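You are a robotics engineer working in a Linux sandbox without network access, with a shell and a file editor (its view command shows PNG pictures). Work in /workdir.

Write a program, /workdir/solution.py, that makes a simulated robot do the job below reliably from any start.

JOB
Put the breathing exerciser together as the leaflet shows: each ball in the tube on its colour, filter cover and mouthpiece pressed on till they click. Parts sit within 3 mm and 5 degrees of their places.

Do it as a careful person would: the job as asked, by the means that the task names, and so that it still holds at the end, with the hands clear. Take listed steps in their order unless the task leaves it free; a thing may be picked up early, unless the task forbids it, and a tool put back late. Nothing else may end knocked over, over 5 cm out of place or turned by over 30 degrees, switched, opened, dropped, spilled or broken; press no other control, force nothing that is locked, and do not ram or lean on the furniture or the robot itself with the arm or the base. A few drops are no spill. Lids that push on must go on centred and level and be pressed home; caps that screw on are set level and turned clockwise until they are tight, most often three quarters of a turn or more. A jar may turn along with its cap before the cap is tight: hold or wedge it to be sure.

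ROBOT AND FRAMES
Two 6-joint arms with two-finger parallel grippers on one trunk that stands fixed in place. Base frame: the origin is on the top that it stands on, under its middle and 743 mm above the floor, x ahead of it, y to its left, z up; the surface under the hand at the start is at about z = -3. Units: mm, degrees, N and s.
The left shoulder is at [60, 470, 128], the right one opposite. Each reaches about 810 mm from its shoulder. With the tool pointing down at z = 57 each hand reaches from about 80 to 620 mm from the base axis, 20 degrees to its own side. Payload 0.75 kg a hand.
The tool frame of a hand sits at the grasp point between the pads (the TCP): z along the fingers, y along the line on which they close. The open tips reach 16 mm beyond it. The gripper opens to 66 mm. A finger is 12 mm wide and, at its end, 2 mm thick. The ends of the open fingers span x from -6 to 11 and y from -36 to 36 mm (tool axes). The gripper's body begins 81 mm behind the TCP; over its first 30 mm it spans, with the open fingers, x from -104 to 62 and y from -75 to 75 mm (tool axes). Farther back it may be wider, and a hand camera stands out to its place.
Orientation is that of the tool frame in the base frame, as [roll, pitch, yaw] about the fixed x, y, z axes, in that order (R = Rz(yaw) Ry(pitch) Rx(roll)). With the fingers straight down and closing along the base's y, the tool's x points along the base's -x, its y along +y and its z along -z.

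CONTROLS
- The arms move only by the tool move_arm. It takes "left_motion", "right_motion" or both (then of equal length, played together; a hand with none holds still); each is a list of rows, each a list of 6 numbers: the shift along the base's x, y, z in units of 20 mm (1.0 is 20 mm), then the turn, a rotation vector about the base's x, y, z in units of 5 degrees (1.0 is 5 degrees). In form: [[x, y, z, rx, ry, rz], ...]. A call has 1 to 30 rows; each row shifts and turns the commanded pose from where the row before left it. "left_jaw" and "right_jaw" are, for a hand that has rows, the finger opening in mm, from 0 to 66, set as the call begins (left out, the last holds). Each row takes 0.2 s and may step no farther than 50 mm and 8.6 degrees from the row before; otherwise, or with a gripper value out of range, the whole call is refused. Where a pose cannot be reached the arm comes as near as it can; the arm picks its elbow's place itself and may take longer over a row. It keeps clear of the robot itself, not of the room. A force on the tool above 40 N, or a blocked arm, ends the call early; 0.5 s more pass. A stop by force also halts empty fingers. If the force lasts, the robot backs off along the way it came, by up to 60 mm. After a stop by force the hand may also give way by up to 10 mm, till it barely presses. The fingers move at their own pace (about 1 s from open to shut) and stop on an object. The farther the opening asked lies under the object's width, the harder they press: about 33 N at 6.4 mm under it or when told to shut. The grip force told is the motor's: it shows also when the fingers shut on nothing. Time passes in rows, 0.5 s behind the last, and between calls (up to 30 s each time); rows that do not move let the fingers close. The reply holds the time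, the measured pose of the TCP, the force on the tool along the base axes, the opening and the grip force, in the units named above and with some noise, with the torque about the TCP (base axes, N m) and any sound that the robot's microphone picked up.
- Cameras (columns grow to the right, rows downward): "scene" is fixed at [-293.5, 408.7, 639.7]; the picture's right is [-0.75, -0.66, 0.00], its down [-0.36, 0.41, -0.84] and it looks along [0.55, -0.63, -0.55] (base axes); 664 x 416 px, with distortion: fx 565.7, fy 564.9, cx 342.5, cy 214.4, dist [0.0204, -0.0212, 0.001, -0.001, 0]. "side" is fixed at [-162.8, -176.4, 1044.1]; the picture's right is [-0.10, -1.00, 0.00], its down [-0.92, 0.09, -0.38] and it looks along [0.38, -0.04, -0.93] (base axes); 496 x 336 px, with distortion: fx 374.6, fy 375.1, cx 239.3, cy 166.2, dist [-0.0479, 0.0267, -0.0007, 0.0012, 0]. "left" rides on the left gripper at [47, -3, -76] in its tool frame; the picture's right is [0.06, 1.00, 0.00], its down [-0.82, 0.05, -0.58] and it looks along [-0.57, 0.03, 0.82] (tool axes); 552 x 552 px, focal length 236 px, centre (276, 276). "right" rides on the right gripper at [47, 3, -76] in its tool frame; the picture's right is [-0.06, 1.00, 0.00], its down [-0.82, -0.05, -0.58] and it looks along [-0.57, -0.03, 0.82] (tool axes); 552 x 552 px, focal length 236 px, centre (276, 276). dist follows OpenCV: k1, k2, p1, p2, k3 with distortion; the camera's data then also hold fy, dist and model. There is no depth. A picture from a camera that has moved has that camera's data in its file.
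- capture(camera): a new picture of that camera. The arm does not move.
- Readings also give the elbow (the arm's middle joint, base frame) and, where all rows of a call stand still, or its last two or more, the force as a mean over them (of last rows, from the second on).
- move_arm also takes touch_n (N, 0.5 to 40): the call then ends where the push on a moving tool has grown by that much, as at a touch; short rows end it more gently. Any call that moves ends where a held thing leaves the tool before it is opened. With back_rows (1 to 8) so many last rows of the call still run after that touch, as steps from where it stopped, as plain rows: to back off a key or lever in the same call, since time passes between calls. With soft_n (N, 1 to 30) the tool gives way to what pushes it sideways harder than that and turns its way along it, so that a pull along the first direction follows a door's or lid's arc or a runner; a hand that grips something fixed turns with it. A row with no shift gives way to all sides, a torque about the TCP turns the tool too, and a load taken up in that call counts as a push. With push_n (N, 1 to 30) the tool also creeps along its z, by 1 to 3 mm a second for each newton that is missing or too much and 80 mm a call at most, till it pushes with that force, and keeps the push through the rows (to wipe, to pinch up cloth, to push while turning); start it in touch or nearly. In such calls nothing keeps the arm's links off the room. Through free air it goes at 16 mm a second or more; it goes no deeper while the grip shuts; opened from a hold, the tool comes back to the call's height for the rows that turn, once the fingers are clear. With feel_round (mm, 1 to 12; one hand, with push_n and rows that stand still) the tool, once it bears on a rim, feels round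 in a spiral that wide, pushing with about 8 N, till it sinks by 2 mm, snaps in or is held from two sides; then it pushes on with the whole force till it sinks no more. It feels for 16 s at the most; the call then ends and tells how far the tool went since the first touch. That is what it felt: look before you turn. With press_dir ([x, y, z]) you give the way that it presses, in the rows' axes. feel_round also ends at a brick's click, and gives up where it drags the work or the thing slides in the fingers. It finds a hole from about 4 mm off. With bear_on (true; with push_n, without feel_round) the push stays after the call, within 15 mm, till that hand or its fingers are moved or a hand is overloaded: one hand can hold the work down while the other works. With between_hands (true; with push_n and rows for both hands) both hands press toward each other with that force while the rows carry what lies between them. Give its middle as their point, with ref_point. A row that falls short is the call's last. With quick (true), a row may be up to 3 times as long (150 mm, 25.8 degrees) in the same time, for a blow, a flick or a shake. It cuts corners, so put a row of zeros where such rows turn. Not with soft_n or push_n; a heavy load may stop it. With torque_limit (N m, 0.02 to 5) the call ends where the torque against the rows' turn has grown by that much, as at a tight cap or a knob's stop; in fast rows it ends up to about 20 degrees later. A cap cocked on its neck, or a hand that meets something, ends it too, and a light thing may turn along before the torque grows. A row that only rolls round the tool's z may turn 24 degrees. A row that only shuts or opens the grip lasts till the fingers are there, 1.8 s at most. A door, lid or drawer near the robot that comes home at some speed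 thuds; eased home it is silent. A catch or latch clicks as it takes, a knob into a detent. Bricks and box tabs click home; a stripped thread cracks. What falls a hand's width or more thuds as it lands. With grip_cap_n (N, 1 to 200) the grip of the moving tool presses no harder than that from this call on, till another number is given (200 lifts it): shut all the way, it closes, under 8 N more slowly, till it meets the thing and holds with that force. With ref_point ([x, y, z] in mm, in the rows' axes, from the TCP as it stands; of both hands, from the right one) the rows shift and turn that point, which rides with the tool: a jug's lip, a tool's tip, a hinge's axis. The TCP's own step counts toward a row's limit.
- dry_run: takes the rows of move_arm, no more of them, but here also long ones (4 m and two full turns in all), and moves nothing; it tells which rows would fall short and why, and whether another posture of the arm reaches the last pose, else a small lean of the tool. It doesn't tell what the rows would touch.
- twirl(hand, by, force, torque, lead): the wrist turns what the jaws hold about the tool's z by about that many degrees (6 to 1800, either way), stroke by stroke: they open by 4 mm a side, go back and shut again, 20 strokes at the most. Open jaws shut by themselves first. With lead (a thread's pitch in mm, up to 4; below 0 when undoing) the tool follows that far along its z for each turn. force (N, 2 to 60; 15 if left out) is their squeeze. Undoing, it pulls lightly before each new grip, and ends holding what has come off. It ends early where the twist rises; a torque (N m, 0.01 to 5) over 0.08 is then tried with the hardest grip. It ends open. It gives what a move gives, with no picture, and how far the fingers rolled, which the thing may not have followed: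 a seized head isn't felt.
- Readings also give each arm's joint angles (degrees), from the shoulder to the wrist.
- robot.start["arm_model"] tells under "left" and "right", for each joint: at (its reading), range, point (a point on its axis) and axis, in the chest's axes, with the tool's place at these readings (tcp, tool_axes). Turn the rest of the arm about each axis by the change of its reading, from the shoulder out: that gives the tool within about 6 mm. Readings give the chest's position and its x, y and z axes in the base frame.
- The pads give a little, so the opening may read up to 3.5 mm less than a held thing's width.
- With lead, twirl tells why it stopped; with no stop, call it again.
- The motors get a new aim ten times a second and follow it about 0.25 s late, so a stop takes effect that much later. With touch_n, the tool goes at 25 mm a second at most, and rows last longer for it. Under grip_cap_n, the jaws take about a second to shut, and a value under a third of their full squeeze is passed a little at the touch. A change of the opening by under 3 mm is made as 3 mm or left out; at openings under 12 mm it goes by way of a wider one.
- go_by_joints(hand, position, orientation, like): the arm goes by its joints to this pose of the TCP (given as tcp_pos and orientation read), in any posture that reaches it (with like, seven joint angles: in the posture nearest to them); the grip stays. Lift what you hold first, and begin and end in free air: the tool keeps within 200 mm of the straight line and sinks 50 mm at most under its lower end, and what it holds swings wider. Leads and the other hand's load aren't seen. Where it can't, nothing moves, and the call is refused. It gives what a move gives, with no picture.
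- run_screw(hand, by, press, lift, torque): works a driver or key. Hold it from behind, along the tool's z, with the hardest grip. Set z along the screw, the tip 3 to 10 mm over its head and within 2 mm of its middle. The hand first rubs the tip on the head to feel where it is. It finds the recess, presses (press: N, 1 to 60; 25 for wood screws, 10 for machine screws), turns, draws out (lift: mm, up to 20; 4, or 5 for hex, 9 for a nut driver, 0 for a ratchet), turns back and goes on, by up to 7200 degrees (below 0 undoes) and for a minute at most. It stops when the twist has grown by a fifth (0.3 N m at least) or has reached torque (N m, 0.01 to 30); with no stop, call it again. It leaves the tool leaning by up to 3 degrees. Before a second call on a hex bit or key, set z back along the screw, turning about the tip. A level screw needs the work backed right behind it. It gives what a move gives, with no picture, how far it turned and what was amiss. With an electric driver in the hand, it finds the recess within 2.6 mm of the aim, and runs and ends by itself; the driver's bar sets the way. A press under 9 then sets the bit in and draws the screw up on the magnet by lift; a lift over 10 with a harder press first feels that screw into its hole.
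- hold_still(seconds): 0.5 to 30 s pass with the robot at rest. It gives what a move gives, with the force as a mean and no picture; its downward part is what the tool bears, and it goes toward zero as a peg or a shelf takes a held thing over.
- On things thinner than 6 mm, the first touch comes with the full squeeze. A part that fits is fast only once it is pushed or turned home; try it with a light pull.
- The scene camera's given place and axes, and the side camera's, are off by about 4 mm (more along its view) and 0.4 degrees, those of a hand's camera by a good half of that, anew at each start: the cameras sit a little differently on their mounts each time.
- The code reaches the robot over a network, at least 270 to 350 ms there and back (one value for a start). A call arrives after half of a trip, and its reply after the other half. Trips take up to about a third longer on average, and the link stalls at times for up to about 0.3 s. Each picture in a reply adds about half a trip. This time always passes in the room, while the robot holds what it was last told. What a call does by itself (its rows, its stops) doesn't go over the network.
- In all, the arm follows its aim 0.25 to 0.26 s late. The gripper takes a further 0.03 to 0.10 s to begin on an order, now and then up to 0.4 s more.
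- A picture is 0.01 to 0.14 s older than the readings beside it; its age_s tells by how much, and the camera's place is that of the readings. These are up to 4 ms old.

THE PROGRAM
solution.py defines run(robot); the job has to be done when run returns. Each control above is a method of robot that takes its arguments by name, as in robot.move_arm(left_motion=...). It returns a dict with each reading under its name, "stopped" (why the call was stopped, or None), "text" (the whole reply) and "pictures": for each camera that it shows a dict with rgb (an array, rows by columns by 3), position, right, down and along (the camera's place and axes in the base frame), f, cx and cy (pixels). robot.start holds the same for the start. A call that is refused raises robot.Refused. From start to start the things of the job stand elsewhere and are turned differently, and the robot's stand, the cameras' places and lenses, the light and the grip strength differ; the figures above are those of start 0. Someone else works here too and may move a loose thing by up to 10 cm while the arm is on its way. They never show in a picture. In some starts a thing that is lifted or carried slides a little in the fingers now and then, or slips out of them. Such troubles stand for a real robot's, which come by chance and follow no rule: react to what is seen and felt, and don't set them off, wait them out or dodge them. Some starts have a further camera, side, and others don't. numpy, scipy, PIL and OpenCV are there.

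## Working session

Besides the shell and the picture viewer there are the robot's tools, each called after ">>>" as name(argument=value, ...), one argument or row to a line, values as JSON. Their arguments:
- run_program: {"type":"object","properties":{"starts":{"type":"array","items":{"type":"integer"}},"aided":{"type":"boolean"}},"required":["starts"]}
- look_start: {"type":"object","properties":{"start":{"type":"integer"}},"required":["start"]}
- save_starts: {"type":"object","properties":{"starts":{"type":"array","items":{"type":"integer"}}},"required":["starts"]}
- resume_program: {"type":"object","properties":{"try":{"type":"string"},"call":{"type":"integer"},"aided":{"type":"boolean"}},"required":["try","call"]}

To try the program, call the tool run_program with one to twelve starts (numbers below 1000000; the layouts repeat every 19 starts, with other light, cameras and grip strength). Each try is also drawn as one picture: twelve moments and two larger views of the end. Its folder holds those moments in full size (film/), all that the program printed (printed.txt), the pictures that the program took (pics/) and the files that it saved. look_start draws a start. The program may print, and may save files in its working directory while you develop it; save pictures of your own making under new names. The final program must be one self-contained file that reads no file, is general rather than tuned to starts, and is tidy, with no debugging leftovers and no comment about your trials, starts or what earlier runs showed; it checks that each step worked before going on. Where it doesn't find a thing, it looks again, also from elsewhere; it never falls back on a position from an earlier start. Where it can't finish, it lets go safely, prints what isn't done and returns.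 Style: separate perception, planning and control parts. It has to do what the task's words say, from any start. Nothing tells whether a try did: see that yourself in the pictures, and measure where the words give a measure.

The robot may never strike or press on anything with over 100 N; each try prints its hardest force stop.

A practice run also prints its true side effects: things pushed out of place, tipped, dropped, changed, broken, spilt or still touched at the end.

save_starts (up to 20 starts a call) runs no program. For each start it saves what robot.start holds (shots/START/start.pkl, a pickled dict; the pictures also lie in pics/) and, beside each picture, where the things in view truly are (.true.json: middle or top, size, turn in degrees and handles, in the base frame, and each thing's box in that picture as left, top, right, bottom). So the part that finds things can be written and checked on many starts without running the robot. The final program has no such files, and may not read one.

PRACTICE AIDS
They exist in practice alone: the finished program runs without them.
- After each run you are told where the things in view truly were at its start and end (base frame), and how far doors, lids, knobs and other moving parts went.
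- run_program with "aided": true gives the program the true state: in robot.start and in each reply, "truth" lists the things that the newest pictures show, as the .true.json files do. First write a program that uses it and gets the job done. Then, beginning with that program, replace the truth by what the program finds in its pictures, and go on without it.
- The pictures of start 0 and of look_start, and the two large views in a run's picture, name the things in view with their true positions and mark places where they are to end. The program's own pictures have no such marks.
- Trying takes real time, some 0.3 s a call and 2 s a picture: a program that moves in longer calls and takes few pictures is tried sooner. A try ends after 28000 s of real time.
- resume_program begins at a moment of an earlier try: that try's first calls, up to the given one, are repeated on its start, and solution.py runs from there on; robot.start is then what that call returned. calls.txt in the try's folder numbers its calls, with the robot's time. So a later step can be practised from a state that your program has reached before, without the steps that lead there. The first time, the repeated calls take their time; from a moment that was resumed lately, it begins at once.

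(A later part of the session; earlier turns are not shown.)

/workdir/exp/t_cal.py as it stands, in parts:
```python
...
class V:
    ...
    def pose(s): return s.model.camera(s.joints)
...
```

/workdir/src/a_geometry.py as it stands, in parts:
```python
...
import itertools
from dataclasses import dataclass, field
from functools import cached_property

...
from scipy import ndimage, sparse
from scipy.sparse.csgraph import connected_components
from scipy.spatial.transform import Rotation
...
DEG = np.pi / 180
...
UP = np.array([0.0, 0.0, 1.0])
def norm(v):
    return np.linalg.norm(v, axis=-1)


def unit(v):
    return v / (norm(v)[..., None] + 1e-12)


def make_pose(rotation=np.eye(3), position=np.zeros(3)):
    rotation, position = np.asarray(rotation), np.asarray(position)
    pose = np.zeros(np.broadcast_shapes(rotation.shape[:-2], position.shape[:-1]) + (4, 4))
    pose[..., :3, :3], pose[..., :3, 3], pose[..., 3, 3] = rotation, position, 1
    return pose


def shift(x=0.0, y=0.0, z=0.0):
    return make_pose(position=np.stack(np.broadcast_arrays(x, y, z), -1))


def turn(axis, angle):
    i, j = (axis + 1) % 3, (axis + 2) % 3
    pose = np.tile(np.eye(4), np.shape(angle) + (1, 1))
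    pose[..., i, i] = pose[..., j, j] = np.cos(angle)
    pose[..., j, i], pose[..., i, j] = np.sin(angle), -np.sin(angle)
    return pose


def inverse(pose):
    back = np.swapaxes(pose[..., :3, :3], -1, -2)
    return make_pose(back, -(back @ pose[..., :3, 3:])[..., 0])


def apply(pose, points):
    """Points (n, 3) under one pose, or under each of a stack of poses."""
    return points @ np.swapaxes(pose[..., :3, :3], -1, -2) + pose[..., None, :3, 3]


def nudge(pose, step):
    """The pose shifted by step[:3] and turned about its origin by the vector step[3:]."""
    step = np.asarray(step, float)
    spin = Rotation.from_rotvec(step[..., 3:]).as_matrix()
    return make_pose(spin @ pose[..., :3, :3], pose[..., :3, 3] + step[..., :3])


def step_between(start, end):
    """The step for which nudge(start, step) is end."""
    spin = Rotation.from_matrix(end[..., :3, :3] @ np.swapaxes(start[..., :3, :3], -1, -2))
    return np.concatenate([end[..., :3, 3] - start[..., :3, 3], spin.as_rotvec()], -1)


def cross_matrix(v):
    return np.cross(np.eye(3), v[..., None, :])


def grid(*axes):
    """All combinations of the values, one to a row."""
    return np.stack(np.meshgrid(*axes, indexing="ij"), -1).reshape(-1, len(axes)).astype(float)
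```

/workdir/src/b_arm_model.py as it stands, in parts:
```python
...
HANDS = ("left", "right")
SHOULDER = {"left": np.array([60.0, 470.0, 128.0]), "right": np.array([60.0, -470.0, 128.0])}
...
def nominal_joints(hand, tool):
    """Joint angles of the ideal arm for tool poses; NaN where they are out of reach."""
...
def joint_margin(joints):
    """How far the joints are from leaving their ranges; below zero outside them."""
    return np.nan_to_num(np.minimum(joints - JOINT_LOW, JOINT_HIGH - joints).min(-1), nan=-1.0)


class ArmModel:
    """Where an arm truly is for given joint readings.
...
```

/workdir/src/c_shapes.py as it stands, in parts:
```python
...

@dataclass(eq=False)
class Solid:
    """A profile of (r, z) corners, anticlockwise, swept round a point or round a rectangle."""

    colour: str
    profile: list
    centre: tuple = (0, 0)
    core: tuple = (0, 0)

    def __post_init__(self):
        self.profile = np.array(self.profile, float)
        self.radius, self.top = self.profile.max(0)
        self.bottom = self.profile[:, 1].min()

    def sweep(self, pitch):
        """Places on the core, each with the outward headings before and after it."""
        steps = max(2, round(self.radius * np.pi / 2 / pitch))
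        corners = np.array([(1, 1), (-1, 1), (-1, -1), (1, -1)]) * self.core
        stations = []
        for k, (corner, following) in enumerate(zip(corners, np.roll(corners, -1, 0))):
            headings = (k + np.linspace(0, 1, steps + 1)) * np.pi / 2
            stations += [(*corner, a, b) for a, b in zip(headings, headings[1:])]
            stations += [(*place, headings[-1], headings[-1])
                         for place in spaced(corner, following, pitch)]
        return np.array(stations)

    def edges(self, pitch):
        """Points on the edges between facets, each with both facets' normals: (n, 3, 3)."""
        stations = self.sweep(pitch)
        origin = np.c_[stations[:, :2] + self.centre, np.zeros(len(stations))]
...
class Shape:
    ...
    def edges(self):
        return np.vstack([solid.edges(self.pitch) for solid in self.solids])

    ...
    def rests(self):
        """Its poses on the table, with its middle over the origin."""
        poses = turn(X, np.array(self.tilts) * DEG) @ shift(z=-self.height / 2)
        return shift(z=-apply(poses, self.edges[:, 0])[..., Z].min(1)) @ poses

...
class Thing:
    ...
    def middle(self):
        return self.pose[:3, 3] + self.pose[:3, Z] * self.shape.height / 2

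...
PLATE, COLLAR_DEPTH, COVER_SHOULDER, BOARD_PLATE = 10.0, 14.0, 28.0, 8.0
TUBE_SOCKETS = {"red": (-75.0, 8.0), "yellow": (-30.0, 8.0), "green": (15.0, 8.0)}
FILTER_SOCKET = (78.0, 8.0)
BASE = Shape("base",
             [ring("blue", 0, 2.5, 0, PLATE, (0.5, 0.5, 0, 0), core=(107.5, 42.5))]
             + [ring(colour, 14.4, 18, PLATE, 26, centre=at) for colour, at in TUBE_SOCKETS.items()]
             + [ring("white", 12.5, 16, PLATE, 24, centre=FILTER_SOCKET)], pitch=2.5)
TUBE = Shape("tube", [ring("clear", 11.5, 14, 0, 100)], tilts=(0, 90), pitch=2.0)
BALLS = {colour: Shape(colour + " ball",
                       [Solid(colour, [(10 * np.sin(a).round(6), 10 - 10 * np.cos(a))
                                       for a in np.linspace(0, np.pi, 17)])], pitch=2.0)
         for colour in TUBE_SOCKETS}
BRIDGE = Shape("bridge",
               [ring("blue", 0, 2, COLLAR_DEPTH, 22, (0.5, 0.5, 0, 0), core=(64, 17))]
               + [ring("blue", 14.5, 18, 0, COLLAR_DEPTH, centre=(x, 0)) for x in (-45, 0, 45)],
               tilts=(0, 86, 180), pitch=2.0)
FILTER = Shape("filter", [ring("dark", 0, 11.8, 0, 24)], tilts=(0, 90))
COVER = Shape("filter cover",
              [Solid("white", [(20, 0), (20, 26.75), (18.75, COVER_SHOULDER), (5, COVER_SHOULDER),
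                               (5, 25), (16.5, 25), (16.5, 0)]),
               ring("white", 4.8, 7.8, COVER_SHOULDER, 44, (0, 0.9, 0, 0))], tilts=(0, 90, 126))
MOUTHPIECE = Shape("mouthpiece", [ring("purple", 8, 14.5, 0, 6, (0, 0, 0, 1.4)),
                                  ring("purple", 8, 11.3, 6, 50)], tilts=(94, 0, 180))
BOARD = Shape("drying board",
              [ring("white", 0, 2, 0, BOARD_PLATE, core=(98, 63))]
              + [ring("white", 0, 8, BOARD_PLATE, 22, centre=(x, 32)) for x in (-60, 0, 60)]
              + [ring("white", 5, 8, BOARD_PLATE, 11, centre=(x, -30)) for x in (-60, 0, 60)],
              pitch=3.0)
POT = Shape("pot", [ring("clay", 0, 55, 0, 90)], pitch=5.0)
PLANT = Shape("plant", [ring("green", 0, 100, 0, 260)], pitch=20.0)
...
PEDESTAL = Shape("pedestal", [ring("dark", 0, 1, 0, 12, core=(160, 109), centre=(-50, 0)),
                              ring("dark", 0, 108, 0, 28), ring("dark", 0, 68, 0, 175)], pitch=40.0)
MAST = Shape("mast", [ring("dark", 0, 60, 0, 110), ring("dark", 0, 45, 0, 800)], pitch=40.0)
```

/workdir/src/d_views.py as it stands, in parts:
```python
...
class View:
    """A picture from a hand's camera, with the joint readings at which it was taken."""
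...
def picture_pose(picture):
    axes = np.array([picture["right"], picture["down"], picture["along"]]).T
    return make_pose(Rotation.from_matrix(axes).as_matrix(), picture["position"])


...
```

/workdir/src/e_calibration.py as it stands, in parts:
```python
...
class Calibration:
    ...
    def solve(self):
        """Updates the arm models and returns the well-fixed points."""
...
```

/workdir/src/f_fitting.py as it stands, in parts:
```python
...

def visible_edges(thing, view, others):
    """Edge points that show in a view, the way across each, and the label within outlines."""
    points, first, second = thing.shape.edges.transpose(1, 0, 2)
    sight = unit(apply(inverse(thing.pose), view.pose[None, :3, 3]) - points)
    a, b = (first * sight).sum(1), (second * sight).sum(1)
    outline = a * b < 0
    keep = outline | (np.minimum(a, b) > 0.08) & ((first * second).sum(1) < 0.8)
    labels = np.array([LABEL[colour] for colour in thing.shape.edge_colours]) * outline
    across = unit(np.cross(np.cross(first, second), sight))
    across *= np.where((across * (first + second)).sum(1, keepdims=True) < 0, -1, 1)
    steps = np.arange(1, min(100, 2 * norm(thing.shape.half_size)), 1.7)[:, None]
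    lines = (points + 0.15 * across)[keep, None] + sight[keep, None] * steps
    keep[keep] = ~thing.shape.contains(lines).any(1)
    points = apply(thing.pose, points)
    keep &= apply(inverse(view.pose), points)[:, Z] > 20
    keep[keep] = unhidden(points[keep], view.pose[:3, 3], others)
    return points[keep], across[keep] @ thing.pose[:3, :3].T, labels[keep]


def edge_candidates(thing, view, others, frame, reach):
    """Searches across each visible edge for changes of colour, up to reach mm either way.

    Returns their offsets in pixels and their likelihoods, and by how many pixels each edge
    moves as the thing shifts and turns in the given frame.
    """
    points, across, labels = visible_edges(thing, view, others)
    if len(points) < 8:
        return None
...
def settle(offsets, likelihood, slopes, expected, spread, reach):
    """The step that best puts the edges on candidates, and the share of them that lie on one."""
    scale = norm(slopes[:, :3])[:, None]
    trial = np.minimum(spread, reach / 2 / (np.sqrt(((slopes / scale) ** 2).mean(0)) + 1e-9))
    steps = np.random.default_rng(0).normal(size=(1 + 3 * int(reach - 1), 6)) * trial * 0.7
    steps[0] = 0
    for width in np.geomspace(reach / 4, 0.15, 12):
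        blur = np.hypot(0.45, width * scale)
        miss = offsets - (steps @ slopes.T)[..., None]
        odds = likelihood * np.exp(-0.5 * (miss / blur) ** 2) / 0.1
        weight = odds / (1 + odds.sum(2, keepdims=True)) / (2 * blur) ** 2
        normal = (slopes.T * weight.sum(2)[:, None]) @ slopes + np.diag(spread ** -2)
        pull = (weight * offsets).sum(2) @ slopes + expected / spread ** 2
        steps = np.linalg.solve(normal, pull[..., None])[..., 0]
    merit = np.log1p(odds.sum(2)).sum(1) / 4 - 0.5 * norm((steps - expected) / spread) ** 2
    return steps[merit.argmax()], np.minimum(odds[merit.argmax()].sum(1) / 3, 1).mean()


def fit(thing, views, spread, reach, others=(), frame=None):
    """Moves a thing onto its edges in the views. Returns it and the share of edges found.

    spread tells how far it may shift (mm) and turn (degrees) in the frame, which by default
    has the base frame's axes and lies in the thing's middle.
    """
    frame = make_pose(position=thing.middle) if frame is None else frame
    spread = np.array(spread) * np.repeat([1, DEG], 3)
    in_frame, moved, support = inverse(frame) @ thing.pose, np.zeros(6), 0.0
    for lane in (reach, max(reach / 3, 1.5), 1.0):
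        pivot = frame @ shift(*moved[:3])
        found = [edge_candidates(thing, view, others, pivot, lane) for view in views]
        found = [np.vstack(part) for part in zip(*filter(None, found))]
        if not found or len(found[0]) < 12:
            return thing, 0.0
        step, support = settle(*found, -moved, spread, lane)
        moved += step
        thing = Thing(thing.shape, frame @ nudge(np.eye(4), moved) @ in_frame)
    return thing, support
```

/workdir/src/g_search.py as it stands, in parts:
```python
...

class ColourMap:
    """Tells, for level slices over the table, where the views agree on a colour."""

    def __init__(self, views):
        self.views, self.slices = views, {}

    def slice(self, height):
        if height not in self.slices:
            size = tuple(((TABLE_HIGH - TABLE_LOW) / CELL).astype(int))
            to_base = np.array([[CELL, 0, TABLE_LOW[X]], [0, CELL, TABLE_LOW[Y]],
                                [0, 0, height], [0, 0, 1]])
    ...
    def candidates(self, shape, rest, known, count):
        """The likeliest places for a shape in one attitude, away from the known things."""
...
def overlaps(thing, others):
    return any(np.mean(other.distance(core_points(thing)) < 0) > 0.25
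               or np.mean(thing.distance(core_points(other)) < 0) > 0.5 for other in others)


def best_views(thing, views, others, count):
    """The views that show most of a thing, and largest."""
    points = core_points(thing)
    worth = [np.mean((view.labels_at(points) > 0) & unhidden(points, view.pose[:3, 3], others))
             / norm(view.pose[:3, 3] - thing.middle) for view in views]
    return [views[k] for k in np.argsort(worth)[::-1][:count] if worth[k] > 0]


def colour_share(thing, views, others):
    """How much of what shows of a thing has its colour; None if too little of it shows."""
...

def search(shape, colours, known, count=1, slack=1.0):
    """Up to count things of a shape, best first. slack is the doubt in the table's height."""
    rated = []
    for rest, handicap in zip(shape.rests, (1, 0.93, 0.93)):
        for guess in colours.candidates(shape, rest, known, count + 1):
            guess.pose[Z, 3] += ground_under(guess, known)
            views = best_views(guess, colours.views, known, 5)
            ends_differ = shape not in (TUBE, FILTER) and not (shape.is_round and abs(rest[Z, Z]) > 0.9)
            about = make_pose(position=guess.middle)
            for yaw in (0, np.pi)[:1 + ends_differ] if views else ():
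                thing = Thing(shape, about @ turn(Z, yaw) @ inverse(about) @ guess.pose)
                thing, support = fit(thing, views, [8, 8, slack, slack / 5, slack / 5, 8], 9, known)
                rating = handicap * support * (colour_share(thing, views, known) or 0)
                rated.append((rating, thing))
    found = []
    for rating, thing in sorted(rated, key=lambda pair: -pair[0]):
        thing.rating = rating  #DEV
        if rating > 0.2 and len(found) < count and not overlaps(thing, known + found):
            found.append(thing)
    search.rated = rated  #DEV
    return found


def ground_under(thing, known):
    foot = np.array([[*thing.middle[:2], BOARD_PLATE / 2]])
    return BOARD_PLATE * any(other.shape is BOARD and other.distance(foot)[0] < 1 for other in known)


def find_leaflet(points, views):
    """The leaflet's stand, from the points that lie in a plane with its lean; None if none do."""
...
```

```bash
cd /workdir && python - <<'E'
p='src/f_fitting.py';s=open(p).read()
s=s.replace('''def visible_edges(thing, view, others):''','''def visible_edges(thing, view, others, most=600):''')
s=s.replace('''    labels = np.array([LABEL''','''    keep &= np.random.default_rng(0).random(len(keep)) * keep.sum() < most
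    labels = np.array([LABEL''')
s=s.replace('''def edge_candidates(thing, view, others, frame, reach):''','''def edge_candidates(thing, view, others, frame, reach, most):''')
s=s.replace('visible_edges(thing, view, others)\n','visible_edges(thing, view, others, most)\n')
s=s.replace('''    for lane in (reach, max(reach / 3, 1.5), 1.0):''','''    for lane, most in ((reach, 600), (max(reach / 3, 1.5), 900), (1.0, 2000)):''')
s=s.replace('''        found = [edge_candidates(thing, view, others, pivot, lane) for view in views]''','''        found = [edge_candidates(thing, view, others, pivot, lane, most / len(views))
                 for view in views]''')
s=s.replace("(1 + 3 * int(reach - 1), 6)","(min(1 + 3 * int(reach - 1), 20), 6)")
open(p,'w').write(s)
p='src/a_geometry.py';s=open(p).read()
s=s.replace('from functools import cached_property','from functools import cache, cached_property').replace('from scipy.sparse.csgraph','from scipy.optimize import nnls\nfrom scipy.sparse.csgraph').replace('dataclass, field','dataclass')
s=s.replace('''def cross_matrix(v):''','''def swing(start, end):
    """The shortest turn, as a vector, that takes one direction to another."""
    axis = np.cross(start, end)
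    return unit(axis) * np.arctan2(norm(axis), start @ end)


def cross_matrix(v):''')
open(p,'w').write(s)
p='src/c_shapes.py';s=open(p).read()
s+='''@dataclass(eq=False)
class Seat:
    """A part's place on the base.

    The part engages over the last depth mm, and is let go drop mm above its place.
    """

    name: str
    shape: Shape
    place: tuple
    depth: float
    drop: float = 0.0
    clicks: bool = False


# The leaflet's steps, in their order; within a step the order is free.
STEPS = [
    [Seat(f"tube on {colour}", TUBE, (*at, PLATE), 16) for colour, at in TUBE_SOCKETS.items()],
    [Seat(f"{colour} ball", BALLS[colour], (*at, PLATE), 0, drop=98)
     for colour, at in TUBE_SOCKETS.items()],
    [Seat("bridge", BRIDGE, (*TUBE_SOCKETS["yellow"], PLATE + TUBE.height - COLLAR_DEPTH),
          COLLAR_DEPTH)],
    [Seat("filter", FILTER, (*FILTER_SOCKET, PLATE), 14)],
    [Seat("filter cover", COVER, (*FILTER_SOCKET, PLATE), 24, clicks=True)],
    [Seat("mouthpiece", MOUTHPIECE, (*FILTER_SOCKET, PLATE + COVER_SHOULDER), 16, clicks=True)],
]


'''
open(p,'w').write(s)
p='src/g_search.py';s=open(p).read()
a=s.index('def search(');b=s.index('def ground_under')
s=s[:a]+'''def fit_resting(thing, views, others, reach, slack=1.0):
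    """Fits a thing that rests on something level, and rates how well it shows from 0 to 1.

    slack is the doubt in its height.
    """
    thing, support = fit(thing, views, [8, 8, slack, slack / 5, slack / 5, 8], reach, others)
    return thing, support * (colour_share(thing, views, others) or 0)


def search(shape, colours, known, count, slack):
    """Up to count things of a shape beside the known ones, best first."""
    rated = []
    for rest, handicap in zip(shape.rests, (1, 0.93, 0.93)):
        upright = abs(rest[Z, Z]) > 0.9
        ends_differ = shape in (BASE, BOARD) or not (upright or shape in (TUBE, FILTER))
        for guess in colours.candidates(shape, rest, known, count + 1):
            guess.pose[Z, 3] += ground_under(guess, known)
            views = best_views(guess, colours.views, known, 5)
            about = make_pose(position=guess.middle)
            for yaw in (0, np.pi)[:1 + ends_differ] if views else ():
                thing = Thing(shape, about @ turn(Z, yaw) @ inverse(about) @ guess.pose)
                thing, rating = fit_resting(thing, views, known, 9, slack)
                rated.append((handicap * rating, thing))
    found = []
    for rating, thing in sorted(rated, key=lambda pair: -pair[0]):
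        if rating > LEAST_RATING[shape] and len(found) < count and not overlaps(thing, known + found):
            found.append(thing)
    return found


'''+s[b:]
s=s.replace('''

class ColourMap:''','''# What there is to find, in the order of search, and the rating from which it counts as seen.
INVENTORY = {BASE: 1, BOARD: 1, BRIDGE: 1, MOUTHPIECE: 1, **dict.fromkeys(BALLS.values(), 1),
             FILTER: 1, TUBE: 3, COVER: 1}
LEAST_RATING = dict.fromkeys(INVENTORY, 0.38) | {BASE: 0.25, TUBE: 0.22}


class ColourMap:''',1).replace('720.0])\n\n#','720.0])\n#')
s=s.replace('''    foot = np.array([[*thing.middle[:2], BOARD_PLATE / 2]])
    return BOARD_PLATE * any(other.shape is BOARD and other.distance(foot)[0] < 1 for other in known)''','''    foot = np.array([[*thing.middle[:2], BOARD_PLATE / 2]])
    return max((other.shape.solids[0].top for other in known
                if other.shape in (BOARD, BASE) and other.distance(foot)[0] < 1), default=0.0)''')
open(p,'w').write(s)
E
cat > src/h_world.py <<'E'
class World:
    """What is known of the table. Once it is levelled, the table's top is at z = 0."""

    def __init__(self):
        self.fixtures = ([Thing(MAST, np.eye(4))]
                         + [Thing(PEDESTAL, shift(*SHOULDER[hand][:2])) for hand in HANDS])
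        self.loose = []
        self.seated = []

    def of_shape(self, shape):
        return [thing for thing in self.loose if thing.shape is shape]

    @property
    def base(self):
        return self.of_shape(BASE)[0]

    def in_seat(self, seat):
        return Thing(seat.shape, self.base.pose @ shift(*seat.place))

    def things(self, but=None):
        assembled = [self.in_seat(seat) for seat in self.seated if self.of_shape(BASE)]
        return self.fixtures + assembled + [thing for thing in self.loose if thing is not but]

    def find_fixtures(self, views, points):
        stand = find_leaflet(points, views)
        self.fixtures += [stand] if stand else []
        for pot in ColourMap(views).candidates(POT, POT.rests[0], self.fixtures, 1):
            self.fixtures.append(Thing(PLANT, pot.pose))

    def find_missing(self, views, slack=1.5):
        colours = ColourMap(views)
        for shape, count in INVENTORY.items():
            count -= len(self.of_shape(shape)) + sum(seat.shape is shape for seat in self.seated)
            if count > 0:
                self.loose += search(shape, colours, self.things(), count, slack)

    def track(self, thing, views, reach):
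        """Updates a thing from new views. Tells if it is there, or None if they don't show it."""
        others = self.things(but=thing)
        views = best_views(thing, views, others, 5)
        if not views or colour_share(thing, views, others) is None:
            return None
        fitted, rating = fit_resting(thing, views, others, reach)
        if rating < 0.7 * LEAST_RATING[thing.shape]:
            return False
        thing.pose = fitted.pose
        return True

    def refresh(self, views):
        self.loose = [thing for thing in self.loose if self.track(thing, views, 6) is not False]
        self.find_missing(views)

    def level(self):
        """Moves everything so that the things' feet lie at z = 0, and returns that move."""
        places = np.array([[*thing.middle[:2], 1] for thing in self.loose]).reshape(-1, 3)
        heights = np.array([thing.lowest - ground_under(thing, self.things(but=thing))
                            if thing.shape.is_round else thing.pose[Z, 3] for thing in self.loose])
        weights = np.ones(len(heights))
        for _ in range(8):
            plane = np.linalg.solve((places.T * weights) @ places + np.diag([5e3, 5e3, 1e-2]),
                                    (places.T * weights) @ heights)
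            weights = 1 / (1 + (places @ plane - heights) ** 2)
        move = nudge(np.eye(4), [0, 0, -plane[2], -plane[1], plane[0], 0])
        for thing in self.loose + self.fixtures[3:]:
            thing.pose = move @ thing.pose
        for thing in self.loose:
            thing.pose = steadied(thing, ground_under(thing, self.things(but=thing)))
        return move


def steadied(thing, ground):
    """The pose nearest to a thing's in which it rests on level ground of the given height."""
    rest = max(thing.shape.rests, key=lambda rest: rest[Z, :3] @ thing.pose[Z, :3])
    about = make_pose(position=thing.middle)
    rise = ground + Thing(thing.shape, rest).middle[Z] - thing.middle[Z]
    step = np.r_[rise * UP, swing(thing.pose[:3, :3] @ rest[Z, :3], UP)]
    return nudge(about, step) @ inverse(about) @ thing.pose


E
cat > src/i_planning.py <<'E'
# ======================================================================================
# Planning
# ======================================================================================

PAD_X, TIP_Z = 3.7, 16.0
STAND_OFF, LIFT, HOVER = 60.0, 28.0, 20.0
# Cross sections of a finger: z, least and most x, least and most y, and the room it is given.
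FINGER_SECTIONS = np.array([(16, -1.4, 8.8, 0, 2, 0.5), (-4, -7.8, 12.7, 1.5, 9.3, 2),
                            (-46, -26, 28, 4, 26, 4), (-78, -22, 25, 5, 27, 5)])
# Spheres (x, y, z, radius) round the rest of the hand.
HAND_BODY = np.vstack([grid((-11, 11), (-58, -29, 0, 29, 58), (-95,), (23,)),
                       [(52, 0, -84, 21), (-55, 0, -116, 34), (-94, 0, -116, 36)],
                       grid((0,), (0,), (-135, -170, -205), (45,))])


@dataclass
class Hold:
    """How a shape is gripped: its width, the pads' heights on it, and the tips' lead on those."""

    width: float
    heights: tuple
    lead: float

    @property
    def opening(self):
        return self.width + 15


HOLDS = {TUBE: Hold(28, (85, 65, 45), 8), BRIDGE: Hold(38, (18,), 6), FILTER: Hold(24, (20.5,), 4),
         COVER: Hold(40, (19,), 8), MOUTHPIECE: Hold(23, (25, 36), 7),
         **dict.fromkeys(BALLS.values(), Hold(20, (10,), 5))}


@cache
def grasps(shape):
    """Tool poses on a shape. Those in one row differ only by a symmetry of the shape."""
    hold = HOLDS[shape]
    spins = np.arange(0, 360, 15 if shape.is_round else 180) * DEG
    height, pitch = grid(hold.heights, np.arange(-110, 111, 10) * DEG).T[:, :, None]
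    poses = (shift(z=height) @ turn(Z, spins) @ turn(Y, np.pi + pitch)
             @ shift(-PAD_X, 0, hold.lead - TIP_Z))
    return poses.reshape(1, -1, 4, 4) if shape in BALLS.values() else poses


def hand_spheres(gap, held=None):
    """Spheres (x, y, z, radius) in the tool frame that stand for the hand and what it holds."""
    spheres = [HAND_BODY]
    for z in (16, 10, 3, -5, -14, -24, -35, -46, -60, -76):
        x0, x1, y0, y1, room = (np.interp(-z, -FINGER_SECTIONS[:, 0], column)
                                for column in FINGER_SECTIONS[:, 1:].T)
        across = np.outer((-1, 1), gap / 2 + np.array([y0, y1])).ravel()
        spheres.append(grid(np.linspace(x0, x1, 2 + int((x1 - x0) / 18)), across, [z], [room]))
    if held:
        points = np.vstack([solid.edges(12)[:, 0] for solid in held.shape.solids])
        spheres.append(np.c_[apply(held.pose, points), np.ones(len(points))])
    return np.vstack(spheres)


def clearances(model, joints, spheres, things):
    """For each set of joints, the arm's room (up to 40 mm) to the table and to each thing."""
    frames = model.frames(joints)
    elbow, wrist = frames[:, 2, None, :3, 3], frames[:, 3, None, :3, 3]
    forearm = elbow + (wrist - elbow) * np.linspace(0, 0.85, 6)[:, None]
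    points = np.concatenate([apply(frames[:, 6], spheres[:, :3]), forearm], 1)
    radii = np.broadcast_to(np.r_[spheres[:, 3], np.full(6, 52.0)], points.shape[:2])
    rooms = np.full((len(joints), 1 + len(things)), 40.0)
    rooms[:, 0] = np.minimum((points[..., Z] - radii).min(1), 40)
    for k, thing in enumerate(things):
        away = points - thing.middle
        near = np.einsum("nmi,nmi->nm", away, away) < (norm(thing.shape.half_size) + 40 + radii) ** 2
        np.minimum.at(rooms[:, k + 1], near.nonzero()[0], thing.distance(points[near]) - radii[near])
    return rooms


def stay_costs(model, tools, rise, spheres, things):
    """How awkward it is to work at each tool pose, to back off from it and to rise from it."""
    stack = np.stack([tools, tools @ shift(z=-15), tools @ shift(z=-STAND_OFF),
                      shift(z=rise / 2) @ tools, shift(z=rise) @ tools], 1)
    tilt = np.arccos(np.clip(-tools[:, Z, Z], -1, 1))
    joints = nominal_joints(model.hand, stack)
    good = ((joint_margin(joints).min(1) > -4 * DEG) & (tilt < 85 * DEG)).nonzero()[0]
    costs = np.full(len(tools), np.inf)
    if len(good):
        joints = model.joints(stack[good])
        margin = joint_margin(joints).min(1) / DEG
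        fine = (margin > 0) & (np.ptp(joints, axis=1).max(1) < 45 * DEG)
        good, joints, margin = good[fine], joints[fine], margin[fine]
        rooms = clearances(model, joints.reshape(-1, 6), spheres, things)
        rooms = rooms.reshape(len(good), stack.shape[1], 1 + len(things)).min(1)
        crowding = np.where(rooms > 0, 4 / (1 + abs(rooms)) - 4 / 41, np.inf).sum(1)
        twist = joints[:, 0, 3] ** 2 + joints[:, 0, 5] ** 2
        costs[good] = crowding + 4 / (3 + margin) + (tilt[good] / (60 * DEG)) ** 2 + 0.04 * twist
    return costs


def best_grasps(model, thing, rise, things, rows=slice(None)):
    """For each row of grasps on a thing, the least cost and the tool pose that has it."""
    tools = thing.pose @ grasps(thing.shape)
    costs = np.full(tools.shape[:2], np.inf)
    costs[rows] = stay_costs(model, tools[rows].reshape(-1, 4, 4), rise,
                             hand_spheres(HOLDS[thing.shape].opening), things
                             ).reshape(-1, tools.shape[1])
    return costs.min(1), tools[range(len(tools)), costs.argmin(1)]


@dataclass
class Transfer:
    """One hand takes the part at the tool pose pick and sets it on the target from place."""

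    cost: float
    hand: str
    part: Thing
    pick: np.ndarray
    held: Thing
    target: Thing
    place: np.ndarray


def cheapest(transfers):
    return min((transfer for transfer in transfers if transfer and np.isfinite(transfer.cost)),
               key=lambda transfer: transfer.cost, default=None)


def plan_transfer(models, part, targets, rise, things):
    """The best way to carry a part to each of the targets, or None where there is none."""
    shape, options = part.shape, [[] for _ in targets]
    ends = [np.eye(4), shift(z=shape.height) @ turn(X, np.pi)][:1 + (shape in (TUBE, FILTER))]
    for model, end in itertools.product(models.values(), ends):
        source = Thing(shape, part.pose @ end)
        if source.pose[Z, Z] < -0.9 and len(ends) > 1:
            continue
        pick_costs, picks = best_grasps(model, source, LIFT, things)
        for target, transfers in zip(targets, options):
            costs, places = best_grasps(model, target, rise, things, np.isfinite(pick_costs))
            costs += pick_costs + 0.3 * np.arange(len(costs)) / len(costs)
            k = costs.argmin()
            transfers.append(Transfer(costs[k], model.hand, part, picks[k],
                                      Thing(shape, inverse(picks[k]) @ source.pose), target, places[k]))
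    return [cheapest(transfers) for transfers in options]


def free_spots(near, things, count):
    """Places on the table, well apart, that have room round them and lie near a point."""
    spots = grid(np.arange(90, 420, 20), np.arange(-400, 341, 20), [10])
    room = np.min([thing.distance(spots) for thing in things], 0)
    chosen = []
    for k in np.argsort(norm(spots - near) - 4 * np.minimum(room, 70)):
        if room[k] > 35 and len(chosen) < count and all(norm(spots[k] - s) > 70 for s in chosen):
            chosen.append(spots[k])
    return [shift(*spot[:2]) for spot in chosen]


def resting_places(shape, spots, rests, things):
    """The shape at each of the spots, in each attitude and at several turns, where it has room."""
    places = []
    for spot, rest in itertools.product(spots, rests):
        span = 360 if rest[Z, Z] < 0.9 else 1 if shape.is_round else 180
        for yaw in range(0, span, 60):
            place = Thing(shape, spot @ turn(Z, yaw * DEG) @ rest)
            points = apply(place.pose, shape.edges[::20, 0])
            if min(thing.distance(points).min() for thing in things) > 15:
                places.append(place)
    return places


def plan_stopover(models, part, target, rise, things):
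    """The best first leg of a transfer by way of the table, for a new hand or a new grip."""
    spots = (free_spots(np.array([220.0, 0, 0]), things, 4) + free_spots(part.middle, things, 2))
    stops = resting_places(part.shape, spots, [np.eye(4)], things)
    firsts = [leg for leg in plan_transfer(models, part, stops, LIFT, things) if leg]
    if not firsts:
        rest = max(part.shape.rests, key=lambda rest: rest[Z, :3] @ part.pose[Z, :3])
        stops = resting_places(part.shape, spots[::2], [rest], things)
        firsts = [leg for leg in plan_transfer(models, part, stops, LIFT, things) if leg]
    firsts = sorted(firsts, key=lambda leg: leg.cost)[:8]
    for leg in firsts:
        second = plan_transfer(models, leg.target, [target], rise, things)[0]
        leg.cost += second.cost if second else 50 + norm(leg.target.middle - target.middle)
    return cheapest(firsts)


def aligned(tool, held, target):
    """The tool pose, turned as little as can be, at which what it holds lies on the target."""
    carried = tool @ held.pose
    if held.shape in BALLS.values():
        spin = np.zeros(3)
    elif held.shape.is_round:
        axis = target.pose[:3, Z]
        either_end = held.shape in (TUBE, FILTER) and carried[:3, Z] @ axis < 0
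        spin = swing(carried[:3, Z], -axis if either_end else axis)
    else:
        spin = min(step_between(carried, target.pose @ turn(Z, np.array([0, np.pi])))[:, 3:], key=norm)
    tool = nudge(tool, np.r_[0, 0, 0, spin])
    return shift(*(target.middle - Thing(held.shape, tool @ held.pose).middle)) @ tool


def joint_line(start, end):
    return np.linspace(start, end, 2 + int(abs((end - start) * [1, 1, 1, 0.5, 0.5, 0.3]).max() / DEG))


def ways_out(model, joints):
    """The joints themselves, then higher and more drawn-in postures near them."""
    tool = model.tool(joints)
    inward = unit((SHOULDER[model.hand] - tool[:3, 3]) * [1, 1, 0])
    up, back = grid((30, 70, 120, 180), (0, 60, 140)).T[:, :, None]
    raised = model.joints(make_pose(position=up * UP + back * inward) @ tool)
    swung = joints - np.outer((15, 30, 50), [0, DEG, 0, 0, 0, 0])
    return [joints] + [way for way in np.vstack([raised, swung]) if joint_margin(way) > -3 * DEG]


def plan_path(model, start, goal, spheres, things):
    """Joint positions from start to goal that keep off everything, and the room at each."""
    def marks(joints):
        return apply(model.tool(joints), np.array([(0, 0, 30), (-100, 0, -110), (0, 0, -200)]))

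    def distance(first, second):
        return norm(marks(first) - marks(second)).mean(-1)

    end_rooms = clearances(model, np.array([start, goal]), spheres, things)
    starts, goals = ways_out(model, start), ways_out(model, goal)
    nodes = np.array(starts + goals)

    @cache
    def leg(i, j):
        line = joint_line(nodes[i], nodes[j])
        rooms = clearances(model, line, spheres, things)
        wanted = np.minimum(*[room - 2 + 0.1 * distance(line, end)[:, None]
                              for end, room in zip((start, goal), np.minimum(end_rooms, 0.8 * end_rooms))])
        return line, rooms.min(1), (rooms - np.minimum(wanted, 24)).min()

    lengths = distance(nodes[:, None], nodes[None])
    routes = [list(itertools.pairwise((0, i, j, len(starts))))
              for i in range(len(starts)) for j in range(len(starts), len(nodes))]
    routes.sort(key=lambda route: sum(lengths[pair] + 25 * (pair[0] != pair[1]) for pair in route))
    for shortfall in (0, 5):
        for route in routes:
            if all(leg(*route[k])[2] > -shortfall for k in (0, 2, 1)):
                return [np.concatenate([leg(*pair)[k] for pair in route]) for k in (0, 1)]
    return None


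E
cat > src/j_control.py <<'E'
# ======================================================================================
# Control
# ======================================================================================

class Setback(Exception):
    """A step didn't go as planned."""


def tool_reading(reply, hand):
    angles = Rotation.from_euler("xyz", reply[hand + "_orientation"], degrees=True)
    return make_pose(angles.as_matrix(), reply[hand + "_tcp_pos"])


class Arm:
    """Moves one arm, making up for the friction and sag of its joints."""

    ROW_UNITS = np.array([20.0] * 3 + [5 * DEG] * 3)
    # How far the command leads each joint to bear the arm, and how much more to move it.
    SAG = DEG * np.array([0, -1.2, -0.5, 0, 0, 0])
    FRICTION = DEG * np.array([0.1, 0.65, 0.4, 0.15, 0.2, 0.15])
    # N mm for a radian.
    STIFFNESS = 1e3 * np.array([43, 265, 227, 78, 55, 10.4])

    def __init__(self, robot, hand):
        self.robot, self.hand, self.reply = robot, hand, robot.start
        reading = tool_reading(robot.start, hand)
        self.model = ArmModel(hand, inverse(reading) @ picture_pose(robot.start["pictures"][hand]))
        self.ideal = ArmModel(hand)
        self.joints, self.bias = nominal_joints(hand, reading), self.SAG
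        self.command = self.joints + self.SAG - np.sign(self.SAG) * self.FRICTION
        self.held = None
        self.clicked = False

    @property
    def tool(self):
        return self.model.tool(self.joints)

    @property
    def gap(self):
        return self.reply[self.hand + "_finger_gap"]

    @property
    def force(self):
        return np.array(self.reply[self.hand + "_wrist_force"])

    def look(self):
        picture = self.robot.capture(camera=self.hand)["pictures"][self.hand]
        view = View(picture, self.model, self.gap)
        self.joints = view.joints
        return view

    def send(self, commands, **options):
        """Plays joint commands, one to a row."""
        for first in range(0, len(commands), 30):
            chunk = commands[first:first + 30]
            poses = self.ideal.tool(np.vstack([self.command, chunk]))
            rows = step_between(poses[:-1], poses[1:]) / self.ROW_UNITS
            try:
                self.reply = self.robot.move_arm(**{self.hand + "_motion": rows.round(6).tolist()},
                                                 **options)
            except self.robot.Refused as refusal:
                raise Setback(f"a move was refused: {refusal}") from refusal
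            self.joints = nominal_joints(self.hand, tool_reading(self.reply, self.hand))
            self.clicked |= "click" in self.reply["text"].lower()
            self.command = chunk[-1]
            if self.reply["stopped"]:
                self.command = self.joints + self.bias
                raise Setback(self.reply["stopped"])

    def set_gap(self, gap):
        self.send([self.command], **{self.hand + "_jaw": float(gap)})

    def follow(self, path, pace=40.0):
        """Goes through close-set joint positions at up to pace mm a row, easing in and out."""
        start, path = self.joints, np.vstack([self.joints, path])
        poses = self.ideal.tool(path)
        steps = step_between(poses[:-1], poses[1:])
        rows = np.r_[0, np.cumsum(np.maximum(norm(steps[:, :3]) / pace,
                                             norm(steps[:, 3:]) / (7.5 * DEG)))]
        count = int(rows[-1] + 1.0) + (rows[-1] > 2)
        shares = np.ones(count)
        if count > 3:
            shares[[0, -1]] = 0.5
        marks = np.cumsum(shares) / shares.sum() * rows[-1]
        goals = np.array([np.interp(marks, rows, column) for column in path.T]).T
        lead = np.clip(self.command - start, self.bias - self.FRICTION, self.bias + self.FRICTION)
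        commands = [self.command]
        for goal, move in zip(goals, np.diff(np.vstack([start, goals]), axis=0)):
            lead = lead + self.slack(np.sign(move), lead) * np.clip(move / (0.15 * DEG), -1, 1)
            commands += list(self.legal_rows(commands[-1], goal + lead))
        self.send(np.array(commands[1:]))
        self.learn_bias(self.joints - (goals[-2] if count > 1 else start), lead - self.bias)

    def go_straight(self, goal, pace=15.0):
        step = step_between(self.tool, goal)
        shares = np.linspace(0, 1, 2 + int(norm(step[:3]) / 10))[1:, None]
        path = self.model.joints(nudge(self.tool, shares * step))
        if joint_margin(path).min() < -9 * DEG or abs(path - self.joints).max() > 90 * DEG:
            raise Setback("the arm can't reach there")
        self.follow(path, pace)

    def slack(self, direction, lead):
        """How much farther the command must lead each joint for it to move that way."""
        return np.maximum(self.FRICTION + direction * (self.bias - lead), 0)

    def learn_bias(self, moved, driven):
        lead = self.command - self.joints
        sliding = moved * np.sign(driven) > 0.08 * DEG
        bias = np.where(sliding, lead - self.FRICTION * np.sign(moved), self.bias)
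        self.bias = np.clip(bias, lead - self.FRICTION, lead + self.FRICTION)

    def legal_rows(self, start, end):
        step = step_between(self.ideal.tool(start), self.ideal.tool(end))
        count = 1 + int(max(norm(step[:3]) / 49, norm(step[3:]) / (8.5 * DEG)))
        return np.linspace(start, end, count + 1)[1:]

    def home_in(self, goal, point, direction, tolerance):
        """Brings a point of the tool to its goal along a direction, in ever smaller steps.

        Each step prefers the joints that needn't turn back through their friction.
        """
        weights = np.diag([1, 1, 1] + [0.7 / DEG] * 3)
        weights[:3, :3] -= 0.6 * np.outer(direction, direction)
        at, signs = shift(*point), np.array([[1], [-1]])
        for _ in range(16):
            error = step_between(self.tool @ at, goal @ at)
            ahead = error[:3] @ direction
            aside = np.hypot(norm(error[:3] - ahead * direction), 0.4 * norm(error[3:]) / DEG)
            if abs(ahead) < 0.5 + tolerance and aside < tolerance:
                return
            keep = 0 if ahead < 3 * tolerance and aside < 2 * tolerance else 0.35 * ahead
            error[:3] -= direction * max(keep, min(ahead - 0.5, aside - tolerance), 0)
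            effect = weights @ self.model.jacobian(self.joints, (self.tool @ at)[:3, 3])
            lever, slack = norm(effect.T), self.slack(signs, self.command - self.joints)
            effort = lever * (0.03 + 0.1 * np.sqrt(slack * lever))
            moves = nnls(np.vstack([np.hstack([effect, -effect]), np.diag(effort.ravel())]),
                         np.r_[weights @ error, np.zeros(12)])[0].reshape(2, 6)
            drive = (signs * (moves + np.minimum(0.6 * slack, 3 * moves))).sum(0)
            before = self.joints
            self.send([self.command + drive])
            self.learn_bias(self.joints - before, drive)

    def sink(self, distance):
        """Lowers the command without looking at where the arm has got to."""
        jacobian = self.model.jacobian(self.joints, self.tool[:3, 3])
        move = np.linalg.solve(jacobian, [0, 0, -distance, 0, 0, 0])
        slack = self.slack(np.sign(move), self.command - self.joints)
        self.send([self.command + move + np.sign(move) * np.minimum(0.7 * slack, 4 * abs(move))])

    def press(self, point, force):
        """Adds a downward force at a point of the tool, by way of the joints' springiness."""
        torques = self.model.jacobian(self.joints, apply(self.tool, point[None])[0])[Z] * -force
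        self.send([self.command + torques / self.STIFFNESS])


E
```

```text
(no output)
```

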